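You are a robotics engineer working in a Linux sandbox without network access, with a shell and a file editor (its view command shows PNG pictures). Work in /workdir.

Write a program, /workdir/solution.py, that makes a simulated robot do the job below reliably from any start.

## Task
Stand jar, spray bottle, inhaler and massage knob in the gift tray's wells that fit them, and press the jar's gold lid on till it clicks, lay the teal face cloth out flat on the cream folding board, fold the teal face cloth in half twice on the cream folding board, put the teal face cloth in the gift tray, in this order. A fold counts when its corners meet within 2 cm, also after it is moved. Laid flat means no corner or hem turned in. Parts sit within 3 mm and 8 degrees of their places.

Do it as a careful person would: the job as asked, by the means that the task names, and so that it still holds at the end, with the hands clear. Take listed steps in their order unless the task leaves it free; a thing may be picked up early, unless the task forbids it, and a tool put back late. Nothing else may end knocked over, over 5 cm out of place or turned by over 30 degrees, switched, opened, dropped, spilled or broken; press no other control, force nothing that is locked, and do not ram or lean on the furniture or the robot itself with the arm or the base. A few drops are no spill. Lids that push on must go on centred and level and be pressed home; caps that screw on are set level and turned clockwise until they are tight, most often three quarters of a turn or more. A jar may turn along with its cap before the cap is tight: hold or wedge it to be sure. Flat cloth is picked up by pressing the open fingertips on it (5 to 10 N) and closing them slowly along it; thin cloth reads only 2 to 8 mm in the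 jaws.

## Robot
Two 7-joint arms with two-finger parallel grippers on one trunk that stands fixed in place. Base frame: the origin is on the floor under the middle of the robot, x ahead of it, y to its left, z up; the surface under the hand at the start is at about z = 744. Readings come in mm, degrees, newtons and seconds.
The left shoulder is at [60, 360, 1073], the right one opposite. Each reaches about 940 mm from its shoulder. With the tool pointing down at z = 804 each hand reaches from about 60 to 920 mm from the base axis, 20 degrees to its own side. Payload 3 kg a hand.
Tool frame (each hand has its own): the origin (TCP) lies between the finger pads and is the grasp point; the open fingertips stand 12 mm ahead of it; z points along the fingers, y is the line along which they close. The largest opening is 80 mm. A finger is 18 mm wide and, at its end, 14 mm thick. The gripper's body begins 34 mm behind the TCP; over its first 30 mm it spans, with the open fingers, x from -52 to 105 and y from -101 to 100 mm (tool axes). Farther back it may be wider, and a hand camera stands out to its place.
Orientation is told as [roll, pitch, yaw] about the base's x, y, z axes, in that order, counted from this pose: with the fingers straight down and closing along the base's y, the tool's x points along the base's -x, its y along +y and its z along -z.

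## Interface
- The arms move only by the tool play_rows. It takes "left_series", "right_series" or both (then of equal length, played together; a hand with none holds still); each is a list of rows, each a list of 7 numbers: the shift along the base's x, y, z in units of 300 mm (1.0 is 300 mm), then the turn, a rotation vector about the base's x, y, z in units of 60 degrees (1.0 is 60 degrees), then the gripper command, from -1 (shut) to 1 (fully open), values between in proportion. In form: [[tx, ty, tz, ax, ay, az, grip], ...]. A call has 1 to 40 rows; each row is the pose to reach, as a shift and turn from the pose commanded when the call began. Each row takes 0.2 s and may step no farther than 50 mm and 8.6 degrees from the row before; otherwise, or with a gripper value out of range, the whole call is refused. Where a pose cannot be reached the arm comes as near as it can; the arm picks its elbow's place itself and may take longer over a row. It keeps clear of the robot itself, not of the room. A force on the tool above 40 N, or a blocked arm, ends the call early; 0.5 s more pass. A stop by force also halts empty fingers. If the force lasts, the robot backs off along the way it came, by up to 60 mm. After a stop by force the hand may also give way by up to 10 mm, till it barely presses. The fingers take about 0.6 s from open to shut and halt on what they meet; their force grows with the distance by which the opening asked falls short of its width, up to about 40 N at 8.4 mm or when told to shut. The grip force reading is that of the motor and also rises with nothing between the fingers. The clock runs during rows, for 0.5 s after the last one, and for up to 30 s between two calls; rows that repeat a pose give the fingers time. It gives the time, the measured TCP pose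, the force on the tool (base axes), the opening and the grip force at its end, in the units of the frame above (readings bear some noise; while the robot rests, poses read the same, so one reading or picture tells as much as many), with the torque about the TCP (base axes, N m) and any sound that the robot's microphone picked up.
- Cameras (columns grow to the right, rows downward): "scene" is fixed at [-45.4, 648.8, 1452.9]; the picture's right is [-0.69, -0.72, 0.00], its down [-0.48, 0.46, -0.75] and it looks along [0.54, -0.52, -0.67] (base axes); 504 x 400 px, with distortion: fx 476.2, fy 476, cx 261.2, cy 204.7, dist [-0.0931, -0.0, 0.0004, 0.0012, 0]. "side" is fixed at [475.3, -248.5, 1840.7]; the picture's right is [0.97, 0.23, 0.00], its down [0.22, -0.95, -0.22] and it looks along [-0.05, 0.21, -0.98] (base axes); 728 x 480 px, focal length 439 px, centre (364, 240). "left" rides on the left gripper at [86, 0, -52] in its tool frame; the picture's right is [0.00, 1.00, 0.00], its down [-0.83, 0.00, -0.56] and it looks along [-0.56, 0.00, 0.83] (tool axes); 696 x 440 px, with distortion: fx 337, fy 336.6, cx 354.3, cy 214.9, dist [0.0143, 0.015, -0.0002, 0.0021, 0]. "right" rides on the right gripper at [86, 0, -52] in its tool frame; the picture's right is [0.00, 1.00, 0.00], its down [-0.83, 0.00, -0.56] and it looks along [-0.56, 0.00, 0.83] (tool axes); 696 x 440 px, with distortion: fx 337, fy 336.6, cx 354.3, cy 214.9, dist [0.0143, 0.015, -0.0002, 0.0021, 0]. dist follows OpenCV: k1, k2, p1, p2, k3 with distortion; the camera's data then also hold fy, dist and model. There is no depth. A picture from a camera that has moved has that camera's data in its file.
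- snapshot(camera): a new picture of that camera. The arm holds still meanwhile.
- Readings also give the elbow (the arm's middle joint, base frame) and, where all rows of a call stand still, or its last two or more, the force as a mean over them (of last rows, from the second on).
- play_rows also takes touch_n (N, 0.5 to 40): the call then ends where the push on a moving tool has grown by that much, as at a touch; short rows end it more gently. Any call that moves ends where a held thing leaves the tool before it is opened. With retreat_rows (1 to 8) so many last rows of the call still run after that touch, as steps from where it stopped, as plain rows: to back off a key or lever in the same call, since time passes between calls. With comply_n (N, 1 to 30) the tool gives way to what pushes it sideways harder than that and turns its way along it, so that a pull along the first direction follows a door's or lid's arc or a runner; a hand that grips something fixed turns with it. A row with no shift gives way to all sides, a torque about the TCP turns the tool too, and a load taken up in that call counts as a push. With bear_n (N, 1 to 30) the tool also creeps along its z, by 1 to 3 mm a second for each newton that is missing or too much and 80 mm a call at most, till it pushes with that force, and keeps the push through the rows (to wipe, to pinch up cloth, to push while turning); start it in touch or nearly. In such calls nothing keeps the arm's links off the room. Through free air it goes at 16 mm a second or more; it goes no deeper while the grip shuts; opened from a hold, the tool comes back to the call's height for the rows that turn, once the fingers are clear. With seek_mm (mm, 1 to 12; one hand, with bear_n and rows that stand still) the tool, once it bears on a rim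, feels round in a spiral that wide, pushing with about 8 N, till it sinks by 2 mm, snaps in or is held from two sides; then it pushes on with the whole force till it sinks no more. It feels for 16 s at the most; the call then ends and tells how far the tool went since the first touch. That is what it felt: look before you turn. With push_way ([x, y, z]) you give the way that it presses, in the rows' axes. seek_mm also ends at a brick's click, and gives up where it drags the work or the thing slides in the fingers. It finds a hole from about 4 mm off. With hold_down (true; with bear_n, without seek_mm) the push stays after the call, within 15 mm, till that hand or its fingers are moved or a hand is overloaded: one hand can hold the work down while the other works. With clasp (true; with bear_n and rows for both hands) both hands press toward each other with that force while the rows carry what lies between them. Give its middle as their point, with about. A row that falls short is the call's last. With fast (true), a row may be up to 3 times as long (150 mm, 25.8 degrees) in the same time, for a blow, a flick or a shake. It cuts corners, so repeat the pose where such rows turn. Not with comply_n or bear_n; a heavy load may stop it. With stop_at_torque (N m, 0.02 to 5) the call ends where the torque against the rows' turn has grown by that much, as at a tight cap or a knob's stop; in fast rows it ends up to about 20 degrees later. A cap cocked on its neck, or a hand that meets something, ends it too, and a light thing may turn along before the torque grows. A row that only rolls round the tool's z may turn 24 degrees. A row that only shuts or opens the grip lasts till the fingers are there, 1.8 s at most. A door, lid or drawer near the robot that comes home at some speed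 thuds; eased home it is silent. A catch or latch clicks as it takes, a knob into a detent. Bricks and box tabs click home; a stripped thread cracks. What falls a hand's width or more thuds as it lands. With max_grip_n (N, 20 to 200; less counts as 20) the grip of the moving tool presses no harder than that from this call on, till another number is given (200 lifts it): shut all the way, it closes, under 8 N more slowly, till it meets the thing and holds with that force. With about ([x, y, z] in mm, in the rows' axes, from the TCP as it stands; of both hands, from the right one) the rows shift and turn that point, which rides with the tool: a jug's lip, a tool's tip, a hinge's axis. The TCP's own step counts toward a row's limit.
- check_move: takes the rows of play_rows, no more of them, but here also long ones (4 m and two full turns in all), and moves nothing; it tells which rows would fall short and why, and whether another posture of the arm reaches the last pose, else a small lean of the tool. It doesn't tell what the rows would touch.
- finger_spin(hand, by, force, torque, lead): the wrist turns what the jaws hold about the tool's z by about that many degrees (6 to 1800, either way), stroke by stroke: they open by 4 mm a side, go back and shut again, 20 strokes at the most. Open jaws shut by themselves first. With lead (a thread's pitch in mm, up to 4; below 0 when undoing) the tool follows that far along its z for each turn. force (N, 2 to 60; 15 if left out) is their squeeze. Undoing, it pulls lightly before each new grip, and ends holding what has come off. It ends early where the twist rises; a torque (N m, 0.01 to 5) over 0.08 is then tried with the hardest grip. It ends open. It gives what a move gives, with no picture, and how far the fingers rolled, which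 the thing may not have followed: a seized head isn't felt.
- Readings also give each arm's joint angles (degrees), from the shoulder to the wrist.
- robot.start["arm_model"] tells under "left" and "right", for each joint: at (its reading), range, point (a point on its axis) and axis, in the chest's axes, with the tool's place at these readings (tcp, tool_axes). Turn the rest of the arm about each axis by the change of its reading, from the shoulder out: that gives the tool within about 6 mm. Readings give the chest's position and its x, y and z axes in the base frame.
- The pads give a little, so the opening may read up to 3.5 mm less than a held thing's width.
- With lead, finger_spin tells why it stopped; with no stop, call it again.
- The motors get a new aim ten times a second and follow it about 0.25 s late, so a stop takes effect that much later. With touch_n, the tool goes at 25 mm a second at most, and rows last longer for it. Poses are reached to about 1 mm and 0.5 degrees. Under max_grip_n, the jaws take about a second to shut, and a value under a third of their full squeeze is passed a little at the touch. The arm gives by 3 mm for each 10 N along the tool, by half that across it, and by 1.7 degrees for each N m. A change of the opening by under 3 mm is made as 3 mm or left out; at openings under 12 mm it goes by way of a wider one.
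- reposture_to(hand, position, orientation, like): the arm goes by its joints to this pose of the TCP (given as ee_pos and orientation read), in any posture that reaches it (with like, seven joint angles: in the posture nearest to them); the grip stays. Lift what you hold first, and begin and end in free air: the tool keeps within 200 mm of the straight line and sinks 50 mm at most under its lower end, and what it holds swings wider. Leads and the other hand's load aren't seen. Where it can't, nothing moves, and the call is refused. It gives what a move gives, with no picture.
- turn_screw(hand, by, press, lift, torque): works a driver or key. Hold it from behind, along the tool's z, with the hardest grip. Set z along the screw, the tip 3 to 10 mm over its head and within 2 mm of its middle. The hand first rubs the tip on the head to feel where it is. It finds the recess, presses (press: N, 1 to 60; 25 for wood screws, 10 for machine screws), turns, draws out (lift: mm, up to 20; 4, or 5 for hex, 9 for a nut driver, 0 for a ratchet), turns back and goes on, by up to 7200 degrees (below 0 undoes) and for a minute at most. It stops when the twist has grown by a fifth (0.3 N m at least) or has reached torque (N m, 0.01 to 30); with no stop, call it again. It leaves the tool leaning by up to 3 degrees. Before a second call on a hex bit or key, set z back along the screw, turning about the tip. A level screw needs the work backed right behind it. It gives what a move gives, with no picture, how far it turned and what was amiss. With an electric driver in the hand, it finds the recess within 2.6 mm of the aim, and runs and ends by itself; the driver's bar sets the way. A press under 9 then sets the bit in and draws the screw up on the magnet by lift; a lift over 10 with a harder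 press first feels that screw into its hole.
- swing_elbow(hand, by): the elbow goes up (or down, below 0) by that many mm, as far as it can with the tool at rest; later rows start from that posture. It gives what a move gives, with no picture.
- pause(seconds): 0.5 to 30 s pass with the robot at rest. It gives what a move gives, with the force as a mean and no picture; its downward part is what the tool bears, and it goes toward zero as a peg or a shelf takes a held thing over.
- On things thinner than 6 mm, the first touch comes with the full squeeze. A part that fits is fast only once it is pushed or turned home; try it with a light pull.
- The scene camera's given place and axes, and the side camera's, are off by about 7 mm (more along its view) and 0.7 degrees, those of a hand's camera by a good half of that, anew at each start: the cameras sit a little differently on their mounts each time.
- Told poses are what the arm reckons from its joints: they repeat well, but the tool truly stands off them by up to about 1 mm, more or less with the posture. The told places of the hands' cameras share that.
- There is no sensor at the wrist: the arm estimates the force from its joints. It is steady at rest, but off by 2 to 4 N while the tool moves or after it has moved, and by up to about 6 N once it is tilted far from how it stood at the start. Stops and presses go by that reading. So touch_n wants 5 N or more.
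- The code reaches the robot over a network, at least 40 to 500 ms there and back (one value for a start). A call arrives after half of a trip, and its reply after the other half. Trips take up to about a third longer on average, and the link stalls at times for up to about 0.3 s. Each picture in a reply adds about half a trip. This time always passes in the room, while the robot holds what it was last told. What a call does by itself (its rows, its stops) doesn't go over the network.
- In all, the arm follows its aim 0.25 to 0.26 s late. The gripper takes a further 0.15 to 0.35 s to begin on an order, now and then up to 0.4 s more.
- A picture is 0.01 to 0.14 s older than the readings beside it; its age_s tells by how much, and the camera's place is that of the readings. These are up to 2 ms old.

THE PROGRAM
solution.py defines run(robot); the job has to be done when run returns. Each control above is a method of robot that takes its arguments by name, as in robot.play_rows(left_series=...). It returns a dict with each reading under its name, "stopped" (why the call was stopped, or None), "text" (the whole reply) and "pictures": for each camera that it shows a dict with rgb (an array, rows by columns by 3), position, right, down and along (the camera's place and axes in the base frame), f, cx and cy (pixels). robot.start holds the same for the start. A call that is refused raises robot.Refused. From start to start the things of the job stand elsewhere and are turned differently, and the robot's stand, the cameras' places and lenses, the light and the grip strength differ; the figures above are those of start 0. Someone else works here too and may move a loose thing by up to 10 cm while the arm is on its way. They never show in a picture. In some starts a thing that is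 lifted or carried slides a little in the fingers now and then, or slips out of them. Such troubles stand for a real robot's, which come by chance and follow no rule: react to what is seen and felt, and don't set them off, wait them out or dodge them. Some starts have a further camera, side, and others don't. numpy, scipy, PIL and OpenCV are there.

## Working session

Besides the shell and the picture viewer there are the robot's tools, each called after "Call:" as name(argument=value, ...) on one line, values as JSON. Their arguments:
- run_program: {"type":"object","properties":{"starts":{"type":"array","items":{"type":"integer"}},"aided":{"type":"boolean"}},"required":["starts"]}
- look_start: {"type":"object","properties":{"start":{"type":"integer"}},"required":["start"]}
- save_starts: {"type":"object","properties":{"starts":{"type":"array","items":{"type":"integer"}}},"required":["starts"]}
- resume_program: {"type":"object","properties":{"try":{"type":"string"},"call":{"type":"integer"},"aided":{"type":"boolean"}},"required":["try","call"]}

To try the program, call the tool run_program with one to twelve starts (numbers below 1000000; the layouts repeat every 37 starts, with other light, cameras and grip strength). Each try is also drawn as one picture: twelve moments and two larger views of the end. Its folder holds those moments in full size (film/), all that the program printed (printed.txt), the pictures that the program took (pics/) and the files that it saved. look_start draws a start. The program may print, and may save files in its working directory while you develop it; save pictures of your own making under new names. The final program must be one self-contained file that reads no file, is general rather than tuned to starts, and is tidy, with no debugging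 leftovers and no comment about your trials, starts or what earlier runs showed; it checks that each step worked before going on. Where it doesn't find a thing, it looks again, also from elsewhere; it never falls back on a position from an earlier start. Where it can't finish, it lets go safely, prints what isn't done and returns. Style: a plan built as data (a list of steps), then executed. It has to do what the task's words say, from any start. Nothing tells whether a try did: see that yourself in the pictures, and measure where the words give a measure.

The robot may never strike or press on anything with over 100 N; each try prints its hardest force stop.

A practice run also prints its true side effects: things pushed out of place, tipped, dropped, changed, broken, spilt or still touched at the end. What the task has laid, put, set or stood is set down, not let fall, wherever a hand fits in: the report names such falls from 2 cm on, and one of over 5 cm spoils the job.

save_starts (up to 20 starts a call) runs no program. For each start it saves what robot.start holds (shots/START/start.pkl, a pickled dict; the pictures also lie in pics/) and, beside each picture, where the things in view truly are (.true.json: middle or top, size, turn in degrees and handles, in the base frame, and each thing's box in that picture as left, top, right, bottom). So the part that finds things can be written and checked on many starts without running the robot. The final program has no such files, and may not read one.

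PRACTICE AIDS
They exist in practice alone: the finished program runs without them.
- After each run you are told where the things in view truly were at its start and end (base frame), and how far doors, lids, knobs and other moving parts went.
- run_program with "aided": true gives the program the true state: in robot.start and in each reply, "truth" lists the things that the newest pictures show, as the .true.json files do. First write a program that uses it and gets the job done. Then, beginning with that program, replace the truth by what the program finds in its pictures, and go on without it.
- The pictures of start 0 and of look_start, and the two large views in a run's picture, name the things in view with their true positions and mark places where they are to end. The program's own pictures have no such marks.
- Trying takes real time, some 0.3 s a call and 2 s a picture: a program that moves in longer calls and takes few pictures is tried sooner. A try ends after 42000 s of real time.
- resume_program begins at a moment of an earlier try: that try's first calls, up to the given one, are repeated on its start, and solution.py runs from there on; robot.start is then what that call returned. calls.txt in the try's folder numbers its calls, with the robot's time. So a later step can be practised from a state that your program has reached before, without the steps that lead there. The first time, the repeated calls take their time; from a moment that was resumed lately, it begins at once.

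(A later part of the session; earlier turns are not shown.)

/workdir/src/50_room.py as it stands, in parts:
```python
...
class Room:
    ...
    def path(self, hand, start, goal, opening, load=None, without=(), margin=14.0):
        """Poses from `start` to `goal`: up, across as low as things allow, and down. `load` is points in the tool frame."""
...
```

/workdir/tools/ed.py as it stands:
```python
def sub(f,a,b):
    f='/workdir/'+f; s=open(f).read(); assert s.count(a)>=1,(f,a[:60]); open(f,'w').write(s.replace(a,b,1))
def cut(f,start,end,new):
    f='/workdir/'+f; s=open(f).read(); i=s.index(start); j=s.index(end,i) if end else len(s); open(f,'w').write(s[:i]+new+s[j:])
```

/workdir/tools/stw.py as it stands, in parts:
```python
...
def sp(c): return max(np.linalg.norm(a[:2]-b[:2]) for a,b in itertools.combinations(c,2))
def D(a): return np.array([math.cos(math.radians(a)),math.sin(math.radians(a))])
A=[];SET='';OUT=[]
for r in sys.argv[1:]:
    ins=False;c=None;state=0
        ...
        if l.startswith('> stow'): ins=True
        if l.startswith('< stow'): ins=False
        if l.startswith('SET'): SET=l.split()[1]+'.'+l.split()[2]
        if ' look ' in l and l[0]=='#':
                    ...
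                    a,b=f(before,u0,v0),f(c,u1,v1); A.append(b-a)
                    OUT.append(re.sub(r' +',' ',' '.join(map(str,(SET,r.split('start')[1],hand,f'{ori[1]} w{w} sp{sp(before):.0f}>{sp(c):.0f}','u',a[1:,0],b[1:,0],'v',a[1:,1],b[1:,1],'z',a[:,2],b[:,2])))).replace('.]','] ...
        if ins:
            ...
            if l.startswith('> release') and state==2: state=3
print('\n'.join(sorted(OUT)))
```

Call:
run_program(starts=[0,2,3,5,8,9,15,18,21,24,28,35], aided=true)

```text
start 0: the program ran to its end; ended at 492 s after 240 calls; force stops 0; side effects: none; picture: runs/029_start0/film.png
truly, at the start (base frame, mm): brown gift tray middle [522.0, -301.0, 755.0], turned 99.0 degrees; green balm jar middle [542.0, 438.0, 759.0], turned -14.0 degrees; sealed spray bottle middle [637.0, 462.0, 779.0], turned -94.0 degrees; white inhaler stick middle [687.0, 348.0, 773.0], turned -50.0 degrees; wooden massage knob middle [452.0, 235.0, 769.0], turned -108.0 degrees; gold lid middle [593.0, 276.0, 748.0], turned -10.0 degrees; teal face cloth middle [394.0, 374.0, 762.0], its own corners [[477.0, 422.0, 753.0], [417.0, 305.0, 743.0], [395.0, 250.0, 743.0], [434.0, 507.0, 743.0]], 28% lying open; cream folding board top [522.0, 25.0, 744.0], turned -90.0 degrees; gift tray top [554.0, -296.0, 744.0], turned 99.0 degrees; open bottle of rub middle [235.0, 636.0, 771.0], turned 51.0 degrees
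truly, at the end (base frame, mm): brown gift tray middle [523.0, -301.0, 755.0], turned 99.0 degrees; green balm jar middle [438.0, -386.0, 763.0], turned -133.0 degrees; sealed spray bottle middle [430.0, -333.0, 783.0], turned -163.0 degrees; white inhaler stick middle [421.0, -289.0, 777.0], turned -110.0 degrees; wooden massage knob middle [415.0, -246.0, 773.0], turned -168.0 degrees; gold lid middle [438.0, -386.0, 782.0], turned -61.0 degrees; teal face cloth middle [566.0, -36.0, 757.0], its own corners [[647.0, -89.0, 757.0], [624.0, -128.0, 747.0], [646.0, -85.0, 747.0], [651.0, -80.0, 764.0]], 29% lying open; cream folding board top [522.0, 25.0, 744.0], turned -90.0 degrees; gift tray top [555.0, -296.0, 744.0], turned 99.0 degrees; blue spray box middle [375.0, -535.0, 781.0], turned 0.0 degrees; purple roll-on box middle [379.0, -603.0, 781.0], turned 0.0 degrees; open bottle of rub middle [235.0, 636.0, 771.0], turned 51.0 degrees; yellow balm box middle [375.0, -671.0, 781.0], turned 0.0 degrees; open bottle of rub middle [175.0, 636.0, 771.0], turned 4.0 degrees; small blue tray middle [175.0, 665.0, 747.0], turned -90.0 degrees; open bottle of rub middle [115.0, 636.0, 771.0], turned -43.0 degrees

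start 2: the program ran to its end; ended at 850 s after 372 calls; force stops 0; side effects: none; picture: runs/029_start2/film.png
truly, at the start (base frame, mm): brown gift tray middle [509.0, -317.0, 755.0], turned -85.0 degrees; green balm jar middle [604.0, 323.0, 759.0], turned 142.0 degrees; sealed spray bottle middle [671.0, 287.0, 779.0], turned -100.0 degrees; white inhaler stick middle [621.0, 499.0, 773.0], turned -179.0 degrees; wooden massage knob middle [515.0, 320.0, 769.0], turned -15.0 degrees; gold lid middle [445.0, 233.0, 748.0], turned 8.0 degrees; teal face cloth middle [432.0, 394.0, 767.0], its own corners [[521.0, 429.0, 755.0], [444.0, 337.0, 743.0], [401.0, 282.0, 743.0], [468.0, 469.0, 743.0]], 22% lying open; cream folding board top [522.0, 25.0, 744.0], turned -90.0 degrees; gift tray top [476.0, -320.0, 744.0], turned -85.0 degrees; open bottle of rub middle [235.0, 636.0, 771.0], turned 51.0 degrees
truly, at the end (base frame, mm): brown gift tray middle [509.0, -316.0, 755.0], turned -85.0 degrees; green balm jar middle [601.0, -237.0, 763.0], turned 100.0 degrees; sealed spray bottle middle [605.0, -291.0, 783.0], turned 141.0 degrees; white inhaler stick middle [609.0, -334.0, 777.0], turned 11.0 degrees; wooden massage knob middle [613.0, -378.0, 773.0], turned -155.0 degrees; gold lid middle [601.0, -237.0, 783.0], turned -23.0 degrees; teal face cloth middle [469.0, -306.0, 761.0], its own corners [[537.0, -250.0, 754.0], [530.0, -252.0, 747.0], [542.0, -240.0, 772.0], [549.0, -256.0, 784.0]], 25% lying open; cream folding board top [522.0, 25.0, 744.0], turned -90.0 degrees; gift tray top [477.0, -319.0, 744.0], turned -85.0 degrees; blue spray box middle [375.0, -535.0, 781.0], turned 0.0 degrees; purple roll-on box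 middle [379.0, -603.0, 781.0], turned 0.0 degrees; yellow balm box middle [375.0, -671.0, 781.0], turned 0.0 degrees; red inhaler box middle [379.0, -739.0, 781.0], turned 0.0 degrees; capping leaflet middle [459.0, 850.0, 873.0], turned -90.0 degrees

start 3: the program ran to its end; ended at 732 s after 354 calls; force stops 0; side effects: none; picture: runs/029_start3/film.png
truly, at the start (base frame, mm): brown gift tray middle [644.0, -245.0, 755.0], turned -75.0 degrees; green balm jar middle [847.0, 499.0, 759.0], turned -37.0 degrees; sealed spray bottle middle [818.0, 312.0, 779.0], turned 72.0 degrees; white inhaler stick middle [700.0, 519.0, 773.0], turned -82.0 degrees; wooden massage knob middle [721.0, 410.0, 769.0], turned -103.0 degrees; gold lid middle [821.0, 424.0, 748.0], turned -75.0 degrees; teal face cloth middle [533.0, 404.0, 767.0], its own corners [[615.0, 449.0, 745.0], [552.0, 344.0, 743.0], [474.0, 334.0, 774.0], [552.0, 525.0, 744.0]], 21% lying open; cream folding board top [672.0, 75.0, 744.0], turned -90.0 degrees; gift tray top [612.0, -253.0, 744.0], turned -75.0 degrees; open bottle of rub middle [385.0, 686.0, 771.0], turned 51.0 degrees
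truly, at the end (base frame, mm): brown gift tray middle [645.0, -244.0, 755.0], turned -75.0 degrees; green balm jar middle [722.0, -151.0, 763.0], turned -106.0 degrees; sealed spray bottle middle [735.0, -204.0, 783.0], turned 14.0 degrees; white inhaler stick middle [747.0, -246.0, 777.0], turned 149.0 degrees; wooden massage knob middle [757.0, -289.0, 773.0], turned 158.0 degrees; gold lid middle [722.0, -151.0, 782.0], turned -116.0 degrees; teal face cloth middle [607.0, -258.0, 756.0], its own corners [[692.0, -315.0, 761.0], [685.0, -325.0, 747.0], [689.0, -314.0, 748.0], [697.0, -298.0, 769.0]], 27% lying open; cream folding board top [672.0, 75.0, 744.0], turned -90.0 degrees; gift tray top [613.0, -253.0, 744.0], turned -75.0 degrees; blue spray box middle [525.0, -485.0, 781.0], turned 0.0 degrees; purple roll-on box middle [529.0, -553.0, 781.0], turned 0.0 degrees; yellow balm box middle [525.0, -621.0, 781.0], turned 0.0 degrees; red inhaler box middle [529.0, -689.0, 781.0], turned 0.0 degrees

start 5: the program ran to its end; ended at 1073 s after 439 calls; force stops 0; side effects: none; picture: runs/029_start5/film.png
truly, at the start (base frame, mm): brown gift tray middle [678.0, -305.0, 755.0], turned -101.0 degrees; green balm jar middle [840.0, 355.0, 759.0], turned -98.0 degrees; sealed spray bottle middle [765.0, 396.0, 779.0], turned -171.0 degrees; white inhaler stick middle [895.0, 244.0, 773.0], turned 56.0 degrees; wooden massage knob middle [907.0, 388.0, 769.0], turned -42.0 degrees; gold lid middle [576.0, 243.0, 748.0], turned 84.0 degrees; teal face cloth middle [584.0, 414.0, 766.0], its own corners [[671.0, 453.0, 749.0], [600.0, 347.0, 743.0], [576.0, 381.0, 792.0], [594.0, 519.0, 744.0]], 22% lying open; cream folding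 board top [722.0, 25.0, 744.0], turned -90.0 degrees; gift tray top [646.0, -299.0, 744.0], turned -101.0 degrees; open bottle of rub middle [435.0, 636.0, 771.0], turned 51.0 degrees; open bottle of rub middle [375.0, 636.0, 771.0], turned 4.0 degrees; open bottle of rub middle [315.0, 636.0, 771.0], turned -43.0 degrees; open bottle of rub middle [435.0, 694.0, 771.0], turned -168.0 degrees
truly, at the end (base frame, mm): brown gift tray middle [679.0, -305.0, 755.0], turned -101.0 degrees; green balm jar middle [789.0, -255.0, 763.0], turned -167.0 degrees; sealed spray bottle middle [779.0, -307.0, 783.0], turned 170.0 degrees; white inhaler stick middle [769.0, -352.0, 777.0], turned 47.0 degrees; wooden massage knob middle [760.0, -394.0, 773.0], turned -158.0 degrees; gold lid middle [789.0, -255.0, 782.0], turned 64.0 degrees; teal face cloth middle [779.0, -31.0, 761.0], its own corners [[822.0, -92.0, 747.0], [834.0, -89.0, 754.0], [848.0, -98.0, 747.0], [863.0, -92.0, 768.0]], 24% lying open; cream folding board top [722.0, 25.0, 744.0], turned -90.0 degrees; gift tray top [647.0, -298.0, 744.0], turned -101.0 degrees; open bottle of rub middle [315.0, 636.0, 771.0], turned -43.0 degrees; open bottle of rub middle [375.0, 636.0, 771.0], turned 4.0 degrees; open bottle of rub middle [435.0, 636.0, 771.0], turned 51.0 degrees; open bottle of rub middle [315.0, 694.0, 771.0], turned 98.0 degrees; open bottle of rub middle [375.0, 694.0, 771.0], turned 145.0 degrees; small blue tray middle [375.0, 665.0, 747.0], turned -90.0 degrees; open bottle of rub middle [435.0, 694.0, 771.0], turned -168.0 degrees

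start 8: the program ran to its end; ended at 1008 s after 442 calls; force stops 0; side effects: none; picture: runs/029_start8/film.png
truly, at the start (base frame, mm): brown gift tray middle [593.0, -208.0, 755.0], turned -99.0 degrees; green balm jar middle [760.0, 520.0, 759.0], turned -20.0 degrees; sealed spray bottle middle [829.0, 387.0, 779.0], turned -159.0 degrees; white inhaler stick middle [730.0, 321.0, 773.0], turned 126.0 degrees; wooden massage knob middle [726.0, 426.0, 769.0], turned -38.0 degrees; gold lid middle [642.0, 457.0, 748.0], turned 147.0 degrees; teal face cloth middle [491.0, 446.0, 761.0], its own corners [[574.0, 502.0, 743.0], [508.0, 376.0, 743.0], [538.0, 322.0, 743.0], [516.0, 551.0, 743.0]], 27% lying open; cream folding board top [622.0, 125.0, 744.0], turned -90.0 degrees; gift tray top [561.0, -203.0, 744.0], turned -99.0 degrees; open bottle of rub middle [335.0, 736.0, 771.0], turned 51.0 degrees
truly, at the end (base frame, mm): brown gift tray middle [595.0, -208.0, 755.0], turned -99.0 degrees; green balm jar middle [701.0, -153.0, 763.0], turned -60.0 degrees; sealed spray bottle middle [694.0, -206.0, 783.0], turned -139.0 degrees; white inhaler stick middle [688.0, -250.0, 777.0], turned 103.0 degrees; wooden massage knob middle [680.0, -293.0, 773.0], turned 173.0 degrees; gold lid middle [701.0, -153.0, 782.0], turned -153.0 degrees; teal face cloth middle [679.0, 35.0, 761.0], its own corners [[753.0, -17.0, 762.0], [743.0, -30.0, 782.0], [747.0, -29.0, 764.0], [752.0, -21.0, 766.0]], 24% lying open; cream folding board top [622.0, 125.0, 744.0], turned -90.0 degrees; gift tray top [562.0, -203.0, 744.0], turned -99.0 degrees; purple roll-on box middle [479.0, -503.0, 781.0], turned 0.0 degrees; blue spray box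 middle [475.0, -435.0, 781.0], turned 0.0 degrees; yellow balm box middle [475.0, -571.0, 781.0], turned 0.0 degrees; open bottle of rub middle [335.0, 736.0, 771.0], turned 51.0 degrees; red inhaler box middle [479.0, -639.0, 781.0], turned 0.0 degrees; small blue tray middle [275.0, 765.0, 747.0], turned -90.0 degrees

start 9: the program ran to its end; ended at 663 s after 315 calls; force stops 0; side effects: none; picture: runs/029_start9/film.png
truly, at the start (base frame, mm): brown gift tray middle [537.0, -248.0, 755.0], turned -88.0 degrees; green balm jar middle [717.0, 397.0, 759.0], turned -97.0 degrees; sealed spray bottle middle [585.0, 447.0, 779.0], turned 27.0 degrees; white inhaler stick middle [420.0, 322.0, 773.0], turned -165.0 degrees; wooden massage knob middle [666.0, 478.0, 769.0], turned 33.0 degrees; gold lid middle [587.0, 330.0, 748.0], turned -1.0 degrees; teal face cloth middle [425.0, 452.0, 763.0], its own corners [[527.0, 462.0, 743.0], [431.0, 388.0, 743.0], [395.0, 427.0, 799.0], [475.0, 569.0, 743.0]], 25% lying open; cream folding board top [572.0, 75.0, 744.0], turned -90.0 degrees; gift tray top [505.0, -249.0, 744.0], turned -88.0 degrees
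truly, at the end (base frame, mm): brown gift tray middle [537.0, -248.0, 755.0], turned -88.0 degrees; green balm jar middle [632.0, -174.0, 763.0], turned -105.0 degrees; sealed spray bottle middle [636.0, -229.0, 783.0], turned -53.0 degrees; white inhaler stick middle [636.0, -273.0, 777.0], turned -155.0 degrees; wooden massage knob middle [637.0, -318.0, 773.0], turned -16.0 degrees; gold lid middle [632.0, -174.0, 782.0], turned -52.0 degrees; teal face cloth middle [493.0, -269.0, 765.0], its own corners [[598.0, -289.0, 757.0], [556.0, -304.0, 749.0], [573.0, -305.0, 747.0], [581.0, -311.0, 758.0]], 23% lying open; cream folding board top [572.0, 75.0, 744.0], turned -90.0 degrees; gift tray top [505.0, -249.0, 744.0], turned -88.0 degrees; blue spray box middle [425.0, -485.0, 781.0], turned 0.0 degrees; purple roll-on box middle [429.0, -553.0, 781.0], turned 0.0 degrees; yellow balm box middle [425.0, -621.0, 781.0], turned 0.0 degrees; red inhaler box middle [429.0, -689.0, 781.0], turned 0.0 degrees; small blue tray middle [225.0, 715.0, 747.0], turned -90.0 degrees

start 15: the program ran to its end; ended at 860 s after 411 calls; force stops 0; side effects: none; picture: runs/029_start15/film.png
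truly, at the start (base frame, mm): brown gift tray middle [622.0, -225.0, 755.0], turned 80.0 degrees; green balm jar middle [671.0, 527.0, 759.0], turned 26.0 degrees; sealed spray bottle middle [759.0, 534.0, 779.0], turned 23.0 degrees; white inhaler stick middle [601.0, 448.0, 773.0], turned -37.0 degrees; wooden massage knob middle [772.0, 382.0, 769.0], turned 133.0 degrees; gold lid middle [681.0, 423.0, 748.0], turned 88.0 degrees; teal face cloth middle [450.0, 458.0, 760.0], its own corners [[556.0, 475.0, 748.0], [478.0, 393.0, 743.0], [422.0, 336.0, 746.0], [491.0, 527.0, 771.0]], 31% lying open; cream folding board top [572.0, 125.0, 744.0], turned -90.0 degrees; gift tray top [654.0, -230.0, 744.0], turned 80.0 degrees
truly, at the end (base frame, mm): brown gift tray middle [622.0, -225.0, 755.0], turned 80.0 degrees; green balm jar middle [514.0, -277.0, 763.0], turned -3.0 degrees; sealed spray bottle middle [523.0, -225.0, 783.0], turned -37.0 degrees; white inhaler stick middle [531.0, -181.0, 777.0], turned -117.0 degrees; wooden massage knob middle [537.0, -137.0, 773.0], turned 50.0 degrees; gold lid middle [514.0, -277.0, 782.0], turned 10.0 degrees; teal face cloth middle [638.0, 240.0, 760.0], its own corners [[708.0, 316.0, 745.0], [733.0, 261.0, 757.0], [727.0, 266.0, 754.0], [723.0, 270.0, 747.0]], 26% lying open; cream folding board top [572.0, 125.0, 744.0], turned -90.0 degrees; gift tray top [655.0, -230.0, 744.0], turned 80.0 degrees; purple roll-on box middle [429.0, -503.0, 781.0], turned 0.0 degrees; blue spray box middle [425.0, -435.0, 781.0], turned 0.0 degrees; yellow balm box middle [425.0, -571.0, 781.0], turned 0.0 degrees; red inhaler box middle [429.0, -639.0, 781.0], turned 0.0 degrees; open bottle of rub middle [165.0,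 736.0, 771.0], turned -43.0 degrees; small blue tray middle [225.0, 765.0, 747.0], turned -90.0 degrees

start 18: the program ran to its end; ended at 585 s after 297 calls; force stops 1, the hardest at 40 N; side effects: none; picture: runs/029_start18/film.png
truly, at the start (base frame, mm): brown gift tray middle [509.0, -141.0, 755.0], turned -87.0 degrees; green balm jar middle [707.0, 461.0, 759.0], turned -83.0 degrees; sealed spray bottle middle [726.0, 525.0, 779.0], turned 124.0 degrees; white inhaler stick middle [641.0, 500.0, 773.0], turned -93.0 degrees; wooden massage knob middle [719.0, 651.0, 769.0], turned -66.0 degrees; gold lid middle [571.0, 420.0, 748.0], turned -8.0 degrees; teal face cloth middle [438.0, 485.0, 764.0], its own corners [[535.0, 501.0, 743.0], [443.0, 423.0, 743.0], [468.0, 387.0, 743.0], [490.0, 599.0, 743.0]], 25% lying open; cream folding board top [572.0, 175.0, 744.0], turned -90.0 degrees; gift tray top [476.0, -142.0, 744.0], turned -87.0 degrees
truly, at the end (base frame, mm): brown gift tray middle [510.0, -142.0, 755.0], turned -87.0 degrees; green balm jar middle [605.0, -67.0, 763.0], turned 179.0 degrees; sealed spray bottle middle [608.0, -120.0, 783.0], turned 64.0 degrees; white inhaler stick middle [610.0, -165.0, 777.0], turned -163.0 degrees; wooden massage knob middle [611.0, -208.0, 773.0], turned -146.0 degrees; gold lid middle [605.0, -67.0, 782.0], turned -137.0 degrees; teal face cloth middle [627.0, 68.0, 760.0], its own corners [[695.0, -9.0, 768.0], [682.0, -4.0, 761.0], [664.0, -8.0, 753.0], [711.0, 5.0, 764.0]], 26% lying open; cream folding board top [572.0, 175.0, 744.0], turned -90.0 degrees; gift tray top [477.0, -143.0, 744.0], turned -87.0 degrees; purple roll-on box middle [429.0, -453.0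, 781.0], turned 0.0 degrees; yellow balm box middle [425.0, -521.0, 781.0], turned 0.0 degrees; blue spray box middle [425.0, -385.0, 781.0], turned 0.0 degrees; red inhaler box middle [429.0, -589.0, 781.0], turned 0.0 degrees; open bottle of rub middle [285.0, 786.0, 771.0], turned 51.0 degrees; open bottle of rub middle [225.0, 786.0, 771.0], turned 4.0 degrees; open bottle of rub middle [165.0, 786.0, 771.0], turned -43.0 degrees
truly, parts that move: small brown order carton left bottom flap turns from 90 (shut) to 0 (open) degrees: 0 at the start, 0 to 0 on the way, 0 at the end

start 21: the program ran to its end; ended at 165 s after 85 calls; force stops 0; side effects: none; picture: runs/029_start21/film.png
truly, at the start (base frame, mm): brown gift tray middle [566.0, -107.0, 755.0], turned -98.0 degrees; green balm jar middle [558.0, 520.0, 759.0], turned 70.0 degrees; sealed spray bottle middle [683.0, 507.0, 779.0], turned 165.0 degrees; white inhaler stick middle [541.0, 456.0, 773.0], turned -137.0 degrees; wooden massage knob middle [692.0, 438.0, 769.0], turned 110.0 degrees; gold lid middle [639.0, 656.0, 748.0], turned -175.0 degrees; teal face cloth middle [427.0, 588.0, 763.0], its own corners [[535.0, 597.0, 743.0], [437.0, 525.0, 743.0], [397.0, 480.0, 756.0], [488.0, 672.0, 743.0]], 27% lying open; cream folding board top [522.0, 225.0, 744.0], turned -90.0 degrees; gift tray top [534.0, -102.0, 744.0], turned -98.0 degrees
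truly, at the end (base frame, mm): brown gift tray middle [566.0, -107.0, 755.0], turned -98.0 degrees; green balm jar middle [673.0, -52.0, 763.0], turned 28.0 degrees; sealed spray bottle middle [683.0, 584.0, 755.0], turned 180.0 degrees; white inhaler stick middle [541.0, 456.0, 773.0], turned -137.0 degrees; wooden massage knob middle [481.0, 346.0, 773.0], turned 100.0 degrees; gold lid middle [572.0, 346.0, 752.0], turned 165.0 degrees; teal face cloth middle [427.0, 588.0, 763.0], its own corners [[535.0, 597.0, 743.0], [437.0, 525.0, 743.0], [397.0, 480.0, 756.0], [488.0, 672.0, 743.0]], 27% lying open; cream folding board top [522.0, 225.0, 744.0], turned -90.0 degrees; gift tray top [534.0, -102.0, 744.0], turned -98.0 degrees; yellow balm box middle [375.0, -471.0, 781.0], turned 0.0 degrees; red inhaler box middle [379.0, -539.0, 781.0], turned 0.0 degrees; purple roll-on box middle [379.0, -403.0, 781.0], turned 0.0 degrees; blue spray box middle [375.0, -335.0, 781.0], turned 0.0 degrees; small brown order carton left bottom flap middle [323.0, -690.0, 748.0], turned to 0.0 degrees (shut 90.0, open 0.0); carton leaflet middle [644.0, -485.0, 873.0], turned -90.0 degrees; small brown order carton left wall middle [410.0, -690.0, 748.0], turned to 2.0 degrees (shut 90.0, open 0.0)
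truly, parts that move: small brown order carton left bottom flap turns from 90 (shut) to 0 (open) degrees: 0 at the start, 0 to 0 on the way, 0 at the end; small brown order carton left wall turns from 90 (shut) to 0 (open) degrees: 2 at the start, 2 to 2 on the way, 2 at the end
Could not stand the spray bottle in its well: no hand finds room to move the spray bottle
Could not stand the spray bottle in its well: no hand finds room to move the spray bottle
Could not stand the spray bottle in its well: no hand finds room to move the spray bottle
Could not stand the spray bottle in its well: no hand finds room to move the spray bottle
Could not stand the spray bottle in its well: no hand finds room to move the spray bottle
Could not stand the spray bottle in its well: no hand finds room to move the spray bottle
Could not stand the spray bottle in its well: no hand finds room to move the spray bottle
Could not stand the spray bottle in its well: no hand finds room to move the spray bottle
Could not stand the spray bottle in its well: no hand finds room to move the spray bottle
Could not stand the spray bottle in its well: no hand finds room to move the spray bottle
Could not stand the spray bottle in its well: no hand finds room to move the spray bottle
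Not done: stand the spray bottle in its well; stand the inhaler in its well; stand the massage knob in its well; set the gold lid on the jar; press the lid till it clicks; check the things in the tray; lay the face cloth out flat on the board; fold the face cloth in half; fold it in half again; cycles; stow

start 24: the program ran to its end; ended at 682 s after 281 calls; force stops 0; side effects: none; picture: runs/029_start24/film.png
truly, at the start (base frame, mm): brown gift tray middle [613.0, -89.0, 755.0], turned -89.0 degrees; green balm jar middle [727.0, 522.0, 759.0], turned -98.0 degrees; sealed spray bottle middle [642.0, 671.0, 779.0], turned 166.0 degrees; white inhaler stick middle [726.0, 672.0, 773.0], turned 91.0 degrees; wooden massage knob middle [599.0, 484.0, 769.0], turned -91.0 degrees; gold lid middle [727.0, 438.0, 748.0], turned -180.0 degrees; teal face cloth middle [494.0, 584.0, 762.0], its own corners [[596.0, 607.0, 743.0], [507.0, 533.0, 743.0], [511.0, 466.0, 743.0], [534.0, 690.0, 743.0]], 28% lying open; cream folding board top [622.0, 225.0, 744.0], turned -90.0 degrees; gift tray top [581.0, -89.0, 744.0], turned -89.0 degrees
truly, at the end (base frame, mm): brown gift tray middle [615.0, -89.0, 755.0], turned -89.0 degrees; green balm jar middle [711.0, -17.0, 763.0], turned -117.0 degrees; sealed spray bottle middle [713.0, -70.0, 783.0], turned -15.0 degrees; white inhaler stick middle [713.0, -115.0, 777.0], turned -9.0 degrees; wooden massage knob middle [713.0, -158.0, 773.0], turned -172.0 degrees; gold lid middle [711.0, -17.0, 782.0], turned 20.0 degrees; teal face cloth middle [578.0, -113.0, 762.0], its own corners [[648.0, -176.0, 780.0], [648.0, -167.0, 787.0], [647.0, -161.0, 749.0], [646.0, -166.0,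 773.0]], 22% lying open; cream folding board top [622.0, 225.0, 744.0], turned -90.0 degrees; gift tray top [582.0, -89.0, 744.0], turned -89.0 degrees; yellow balm box middle [475.0, -471.0, 781.0], turned 0.0 degrees; red inhaler box middle [479.0, -539.0, 781.0], turned 0.0 degrees; purple roll-on box middle [479.0, -403.0, 781.0], turned 0.0 degrees; blue spray box middle [475.0, -335.0, 781.0], turned 0.0 degrees; small brown order carton left bottom flap middle [423.0, -690.0, 748.0], turned to 0.0 degrees (shut 90.0, open 0.0); open bottle of rub middle [335.0, 836.0, 771.0], turned 51.0 degrees; small brown order carton front bottom flap middle [419.0, -715.0, 742.0], turned to 0.0 degrees (shut 90.0, open 0.0)
truly, parts that move: small brown order carton left bottom flap turns from 90 (shut) to 0 (open) degrees: 0 at the start, 0 to 0 on the way, 0 at the end; small brown order carton left wall turns from 90 (shut) to 0 (open) degrees: 2 at the start, 2 to 2 on the way, 2 at the end; small brown order carton front bottom flap turns from 90 (shut) to 0 (open) degrees: 0 at the start, 0 to 0 on the way, 0 at the end

start 28: the program ran to its end; ended at 1155 s after 669 calls; force stops 1, the hardest at 44 N; side effects: none; picture: runs/029_start28/film.png
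truly, at the start (base frame, mm): brown gift tray middle [589.0, -294.0, 755.0], turned -85.0 degrees; green balm jar middle [757.0, 291.0, 759.0], turned -122.0 degrees; sealed spray bottle middle [829.0, 210.0, 779.0], turned 165.0 degrees; white inhaler stick middle [824.0, 282.0, 773.0], turned 121.0 degrees; wooden massage knob middle [603.0, 308.0, 769.0], turned -111.0 degrees; gold lid middle [680.0, 294.0, 748.0], turned -100.0 degrees; teal face cloth middle [460.0, 391.0, 758.0], its own corners [[562.0, 432.0, 743.0], [500.0, 326.0, 743.0], [450.0, 259.0, 745.0], [444.0, 460.0, 773.0]], 34% lying open; cream folding board top [622.0, 25.0, 744.0], turned -90.0 degrees; gift tray top [557.0, -297.0, 744.0], turned -85.0 degrees
truly, at the end (base frame, mm): brown gift tray middle [589.0, -282.0, 755.0], turned -85.0 degrees; green balm jar middle [680.0, -203.0, 763.0], turned -170.0 degrees; sealed spray bottle middle [686.0, -257.0, 783.0], turned 94.0 degrees; white inhaler stick middle [690.0, -301.0, 777.0], turned 171.0 degrees; wooden massage knob middle [693.0, -344.0, 773.0], turned 139.0 degrees; gold lid middle [680.0, -203.0, 782.0], turned -146.0 degrees; teal face cloth middle [675.0, -32.0, 760.0], its own corners [[743.0, -84.0, 790.0], [746.0, -98.0, 748.0], [746.0, -92.0, 777.0], [740.0, -91.0, 785.0]], 25% lying open; cream folding board top [622.0, 25.0, 744.0], turned -90.0 degrees; gift tray top [557.0, -285.0, 744.0], turned -85.0 degrees; blue spray box middle [475.0, -535.0, 781.0], turned 0.0 degrees; open bottle of rub middle [215.0, 636.0, 771.0], turned -43.0 degrees; purple roll-on box middle [479.0, -603.0, 781.0], turned 0.0 degrees; small blue tray middle [275.0, 665.0, 747.0], turned -90.0 degrees; yellow balm box middle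 [475.0, -671.0, 781.0], turned 0.0 degrees; red inhaler box middle [479.0, -739.0, 781.0], turned 0.0 degrees
^^^^^^^^^^^^^^^^^^^^^^^^^^^^^^^^^^^^^^^^^^^^^^
  File "solution.py", line 2196, in call
    if r.get('clock', 0) > _last.get('limit', 1300): raise KeyboardInterrupt('time limit')
                                                     ^^^^^^^^^^^^^^^^^^^^^^^^^^^^^^^^^^^^^
KeyboardInterrupt: time limit

start 35: the program ran to its end; ended at 777 s after 358 calls; force stops 0; side effects: none; picture: runs/029_start35/film.png
truly, at the start (base frame, mm): brown gift tray middle [614.0, -243.0, 755.0], turned -91.0 degrees; green balm jar middle [696.0, 366.0, 759.0], turned 61.0 degrees; sealed spray bottle middle [730.0, 446.0, 779.0], turned 88.0 degrees; white inhaler stick middle [539.0, 285.0, 773.0], turned 97.0 degrees; wooden massage knob middle [591.0, 455.0, 769.0], turned 20.0 degrees; gold lid middle [553.0, 348.0, 748.0], turned -167.0 degrees; teal face cloth middle [442.0, 389.0, 766.0], its own corners [[532.0, 422.0, 749.0], [460.0, 308.0, 743.0], [428.0, 282.0, 743.0], [498.0, 503.0, 748.0]], 24% lying open; cream folding board top [572.0, 75.0, 744.0], turned -90.0 degrees; gift tray top [581.0, -242.0, 744.0], turned -91.0 degrees; open bottle of rub middle [285.0, 686.0, 771.0], turned 51.0 degrees
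truly, at the end (base frame, mm): brown gift tray middle [613.0, -245.0, 755.0], turned -91.0 degrees; green balm jar middle [714.0, -178.0, 763.0], turned 39.0 degrees; sealed spray bottle middle [711.0, -230.0, 783.0], turned 49.0 degrees; white inhaler stick middle [710.0, -275.0, 777.0], turned 86.0 degrees; wooden massage knob middle [709.0, -319.0, 773.0], turned 80.0 degrees; gold lid middle [714.0, -178.0, 782.0], turned -51.0 degrees; teal face cloth middle [572.0, -237.0, 762.0], its own corners [[633.0, -157.0, 754.0], [661.0, -209.0, 766.0], [657.0, -198.0, 766.0], [651.0, -202.0, 757.0]], 25% lying open; cream folding board top [572.0, 75.0, 744.0], turned -90.0 degrees; gift tray top [581.0, -244.0, 744.0], turned -91.0 degrees; blue spray box middle [425.0, -485.0, 781.0], turned 0.0 degrees; purple roll-on box middle [429.0, -553.0, 781.0], turned 0.0 degrees; open bottle of rub middle [285.0, 686.0, 771.0], turned 51.0 degrees; yellow balm box middle [425.0, -621.0, 781.0], turned 0.0 degrees; open bottle of rub middle [285.0, 744.0, 771.0], turned -168.0 degrees; red inhaler box middle [429.0, -689.0, 781.0], turned 0.0 degrees; small blue tray middle [225.0, 715.0, 747.0], turned -90.0 degrees
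```

```bash
cd /workdir; python3 - <<'E'
import sys; sys.path.insert(0,'tools')
from ed import *
f='tools/stw.py'
sub(f,"        if l.startswith('< stow'): ins=False","        if l.startswith('< stow'): ins=False\n        if l.startswith('SET'): SET=l.split()[1]+'.'+l.split()[2]")
sub(f,"A=[]\n","A=[];SET='';OUT=[]\n")
sub(f,"print(r[-7:],hand,f'in{inw:.0f} ins{(before[:,:2].mean(0)-edge)@v0:.0f} turn{ch:.0f} R{ori} w{w} sp{sp(before):.0f}>{sp(c):.0f}','u',a[1:,0],b[1:,0],'v',a[1:,1],b[1:,1],'z',a[:,2],b[:,2])",
"OUT.append(re.sub(r' +',' ',' '.join(map(str,(SET,r.split('start')[1],hand,f'{ori[1]} w{w} sp{sp(before):.0f}>{sp(c):.0f}','u',a[1:,0],b[1:,0],'v',a[1:,1],b[1:,1],'z',a[:,2],b[:,2])))).replace('.]',']').replace('. ',' ').replace('[ ','['))")
sub(f,"print('median change',np.median(A,0).T)","print('\\n'.join(sorted(OUT)))")
E
python3 tools/stw.py $(cd runs; ls -d 029_*); python3 tools/cl.py $(cd runs; ls -d 029_*) 2>&1 | sed -E 's/ ST[-+].*//' | tr -d '\n' | sed 's/029_start/\n/g' | cut -c1-330
```

```text
0.0 2 l 0 w14.4 sp9>16 u [6 7 2] [8 3 -8] v [-2 -0 -7] [-3 0 1] z [7 13 20 25] [3 7 14 20]
0.0 35 l 0 w10.5 sp14>13 u [9 14 10] [10 8 3] v [-8 -1 -5] [-8 -0 -1] z [3 10 18 23] [3 6 13 22]
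0.1 9 l 0 w11.4 sp17>27 u [5 8 -2] [2 -3 -19] v [7 6 17] [7 7 19] z [3 6 16 26] [3 7 14 20]
0.3 5 r -21 w11.5 sp12>32 u [4 12 2] [-3 -2 -16] v [-0 2 8] [8 19 28] z [7 13 13 29] [3 12 15 20]
0.4 2 l 0 w14.1 sp23>26 u [-22 -9 -19] [-25 -13 -23] v [5 -1 7] [7 3 10] z [4 6 10 29] [3 5 11 30]
0.4 3 r -12 w12.6 sp14>25 u [2 2 -9] [-0 -4 -19] v [1 6 10] [3 9 16] z [3 8 13 21] [3 8 14 20]
1.0 15 l 0 w12.9 sp10>14 u [7 4 0] [11 2 -1] v [-7 -1 -6] [-8 -1 -1] z [5 11 17 25] [3 4 15 23]
1.0 5 r -12 w15.0 sp8>14 u [1 6 -2] [5 13 5] v [-1 5 4] [0 6 8] z [5 13 20 24] [3 7 8 23]
1.1 2 l 0 w13.8 sp16>30 u [8 3 -8] [29 30 21] v [-4 -0 2] [-4 0 5] z [3 7 14 20] [3 8 17 40]
1.1 35 l 0 w13.5 sp13>19 u [10 8 3] [11 1 -5] v [-8 0 -1] [-5 5 5] z [3 6 13 22] [3 4 15 22]
1.2 9 r 0 w9.8 sp27>18 u [3 -2 -17] [7 12 0] v [7 7 21] [7 9 18] z [3 7 14 20] [3 3 11 20]
1.4 5 r -12 w11.9 sp32>32 u [-4 -4 -18] [-7 4 -6] v [8 19 26] [9 24 32] z [3 12 15 20] [3 8 5 19]
1.5 2 l 0 w12.3 sp26>33 u [-24 -13 -22] [-23 -15 -28] v [9 4 12] [7 8 17] z [3 5 11 30] [3 3 11 25]
1.5 3 r -12 w11.1 sp25>27 u [0 -4 -18] [6 -2 -17] v [3 9 17] [-1 8 14] z [3 8 14 20] [3 6 15 24]
2.0 28 l -22 w14.1 sp10>28 u [8 3 -1] [-27 -27 -28] v [-6 -6 -8] [-1 -4 -6] z [7 9 17 27] [7 10 19 31]
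2.0 8 l 0 w12.1 sp13>16 u [7 12 7] [4 12 13] v [-2 -5 -9] [-1 -6 -10] z [4 10 14 26] [18 22 20 38]
2.1 0 l 0 w15.4 sp12>14 u [4 3 -7] [10 13 3] v [-3 -5 1] [-1 -5 -2] z [3 14 20 27] [8 16 21 35]
2.1 15 l -1 w11.2 sp14>18 u [11 2 -1] [13 1 -3] v [-8 -1 -1] [-12 -5 -5] z [3 4 15 23] [30 36 44 49]
2.1 5 r -12 w10.8 sp14>12 u [5 13 5] [4 12 1] v [0 5 8] [0 3 8] z [3 7 8 23] [7 13 13 29]
2.2 2 l 0 w13.8 sp30>27 u [28 30 21] [26 22 10] v [-7 -3 3] [-8 -9 -1] z [3 8 17 40] [7 3 10 29]
2.2 24 l -32 w11.2 sp11>13 u [8 9 7] [1 13 7] v [-7 1 -2] [-3 1 -2] z [7 9 13 21] [24 29 32 43]
2.2 35 l 0 w10.8 sp19>17 u [10 2 -4] [11 5 -1] v [-6 5 6] [-6 3 6] z [3 4 15 22] [19 22 33 39]
2.3 9 l 0 w11.5 sp18>19 u [7 12 1] [1 8 -4] v [7 9 18] [10 10 19] z [3 3 11 20] [3 4 12 30]
2.5 0 l 0 w12.0 sp14>56 u [10 13 3] [47 7 -3] v [-2 -6 -2] [-24 -2 2] z [8 16 21 35] [3 4 11 16]
2.5 18 l 22 w11.1 sp25>33 u [11 22 6] [-2 9 -6] v [7 12 25] [12 19 32] z [3 12 18 20] [10 17 23 25]
2.5 5 r -12 w13.3 sp32>36 u [7 -6 -2] [9 -1 -2] v [23 10 32] [24 11 36] z [3 5 8 19] [3 5 9 24]
3.0 9 l 0 w12.5 sp8>17 u [2 5 -2] [5 8 -3] v [-3 -6 -4] [7 7 17] z [5 10 18 24] [3 6 16 26]
3.1 28 r 12 w12.2 sp28>14 u [-27 -27 -28] [-6 -7 -14] v [-1 -4 -6] [0 -6 -3] z [7 10 19 31] [4 33 41 46]
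3.2 15 l 0 w11.6 sp18>63 u [12 1 -3] [-44 -52 -55] v [-13 -5 -5] [24 27 30] z [30 36 44 49] [0 11 26 33]
3.2 18 l 0 w10.3 sp18>24 u [9 18 13] [14 24 15] v [-4 -2 -3] [-3 -1 8] z [3 11 19 25] [5 14 17 30]
3.3 2 l 0 w17.3 sp27>23 u [-26 -4 -16] [-22 -9 -19] v [8 -1 7] [5 -1 7] z [3 7 10 29] [4 6 10 29]
3.3 3 r 0 w13.5 sp15>14 u [4 15 9] [2 2 -9] v [-4 -3 -3] [1 6 10] z [3 10 12 26] [3 8 13 21]
3.3 35 l 0 w11.7 sp17>56 u [10 5 -0] [-35 -39 -45] v [-7 2 6] [23 30 34] z [19 22 33 39] [-1 15 30 37]
3.4 9 l 0 w14.7 sp19>24 u [4 10 1] [2 17 8] v [9 8 19] [10 9 23] z [3 4 12 30] [3 7 20 39]
4.6 2 l 0 w11.5 sp33>19 u [23 8 -5] [-2 10 -7] v [-8 1 10] [-7 6 12] z [3 3 11 25] [10 3 28 40]
4.6 24 l -12 w10.9 sp13>15 u [1 13 7] [5 15 6] v [-3 1 -2] [-1 1 1] z [24 29 32 43] [5 29 36 43]
4.6 3 r -12 w11.1 sp27>30 u [6 -2 -16] [10 2 -14] v [-1 8 15] [-6 3 11] z [3 6 15 24] [4 3 17 25]
4.6 35 l -12 w9.9 sp58>59 u [-40 -42 -45] [-45 -41 -52] v [27 32 36] [19 24 29] z [-1 7 13 18] [10 13 22 22]
4.6 9 r 0 w13.8 sp33>45 u [2 14 -2] [1 8 -14] v [15 16 33] [17 25 42] z [3 5 21 24] [5 3 14 13]

0   flat1(0m)@204#119 F1+ T9/6 M4/5 [149,303] F2+ T10 M15 [155,154]
15   flat7(0m)@513#245 F1+ T10/12 M16/13 [152,309] F2+ T10 M3 [156,154]
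18   flat1(0m)@244#141 F1+ T12/11 M5/16 [153,309] F2+ T15 M5 [157,160]
2   flat3(0m)@467#221 F1+ T7/10 M16/6 [150,309] F2+ T9 M8 [153,155]
21 
24   flat4(0m)@480#209 F1+ T12/9 M11/17 [151,312] F2+ T11 M7 [159,156]
28   flat3(0m)@815#540 F1+ T12/8 M12/16 [151,308] F2+ T10 M8 [158,155]
3   flat3(0m)@396#215 F1+ T9/6 M5/14 [151,307] F2+ T11 M4 [164,156]
35   flat4(1m)@455#220 F1+ T15/11 M14/15 [150,312] F2+ T14 M4 [155,158]
5 REFUSED reposture_to it found no way there; nothing moved REFUSED reposture_to it found no way there; nothing moved   flat7(2m)@681#294 F1+ T4/10 M4/15 [150,304] F2+ T8 M12 [162,155]
8   flat3(0m)@394#205 F1- T11/15 M4/20 [155,310] REFUSED reposture_to it found no way there; nothing moved   flat6(1m)@729#333 F1+ T8/11 M6/16 [153,309] F2+ T13 M3 [159,156]
9   flat2(0m)@292#161 F1+ T10/2 M6/6 [149,306] F2+ T8 M11 [158,156]
```

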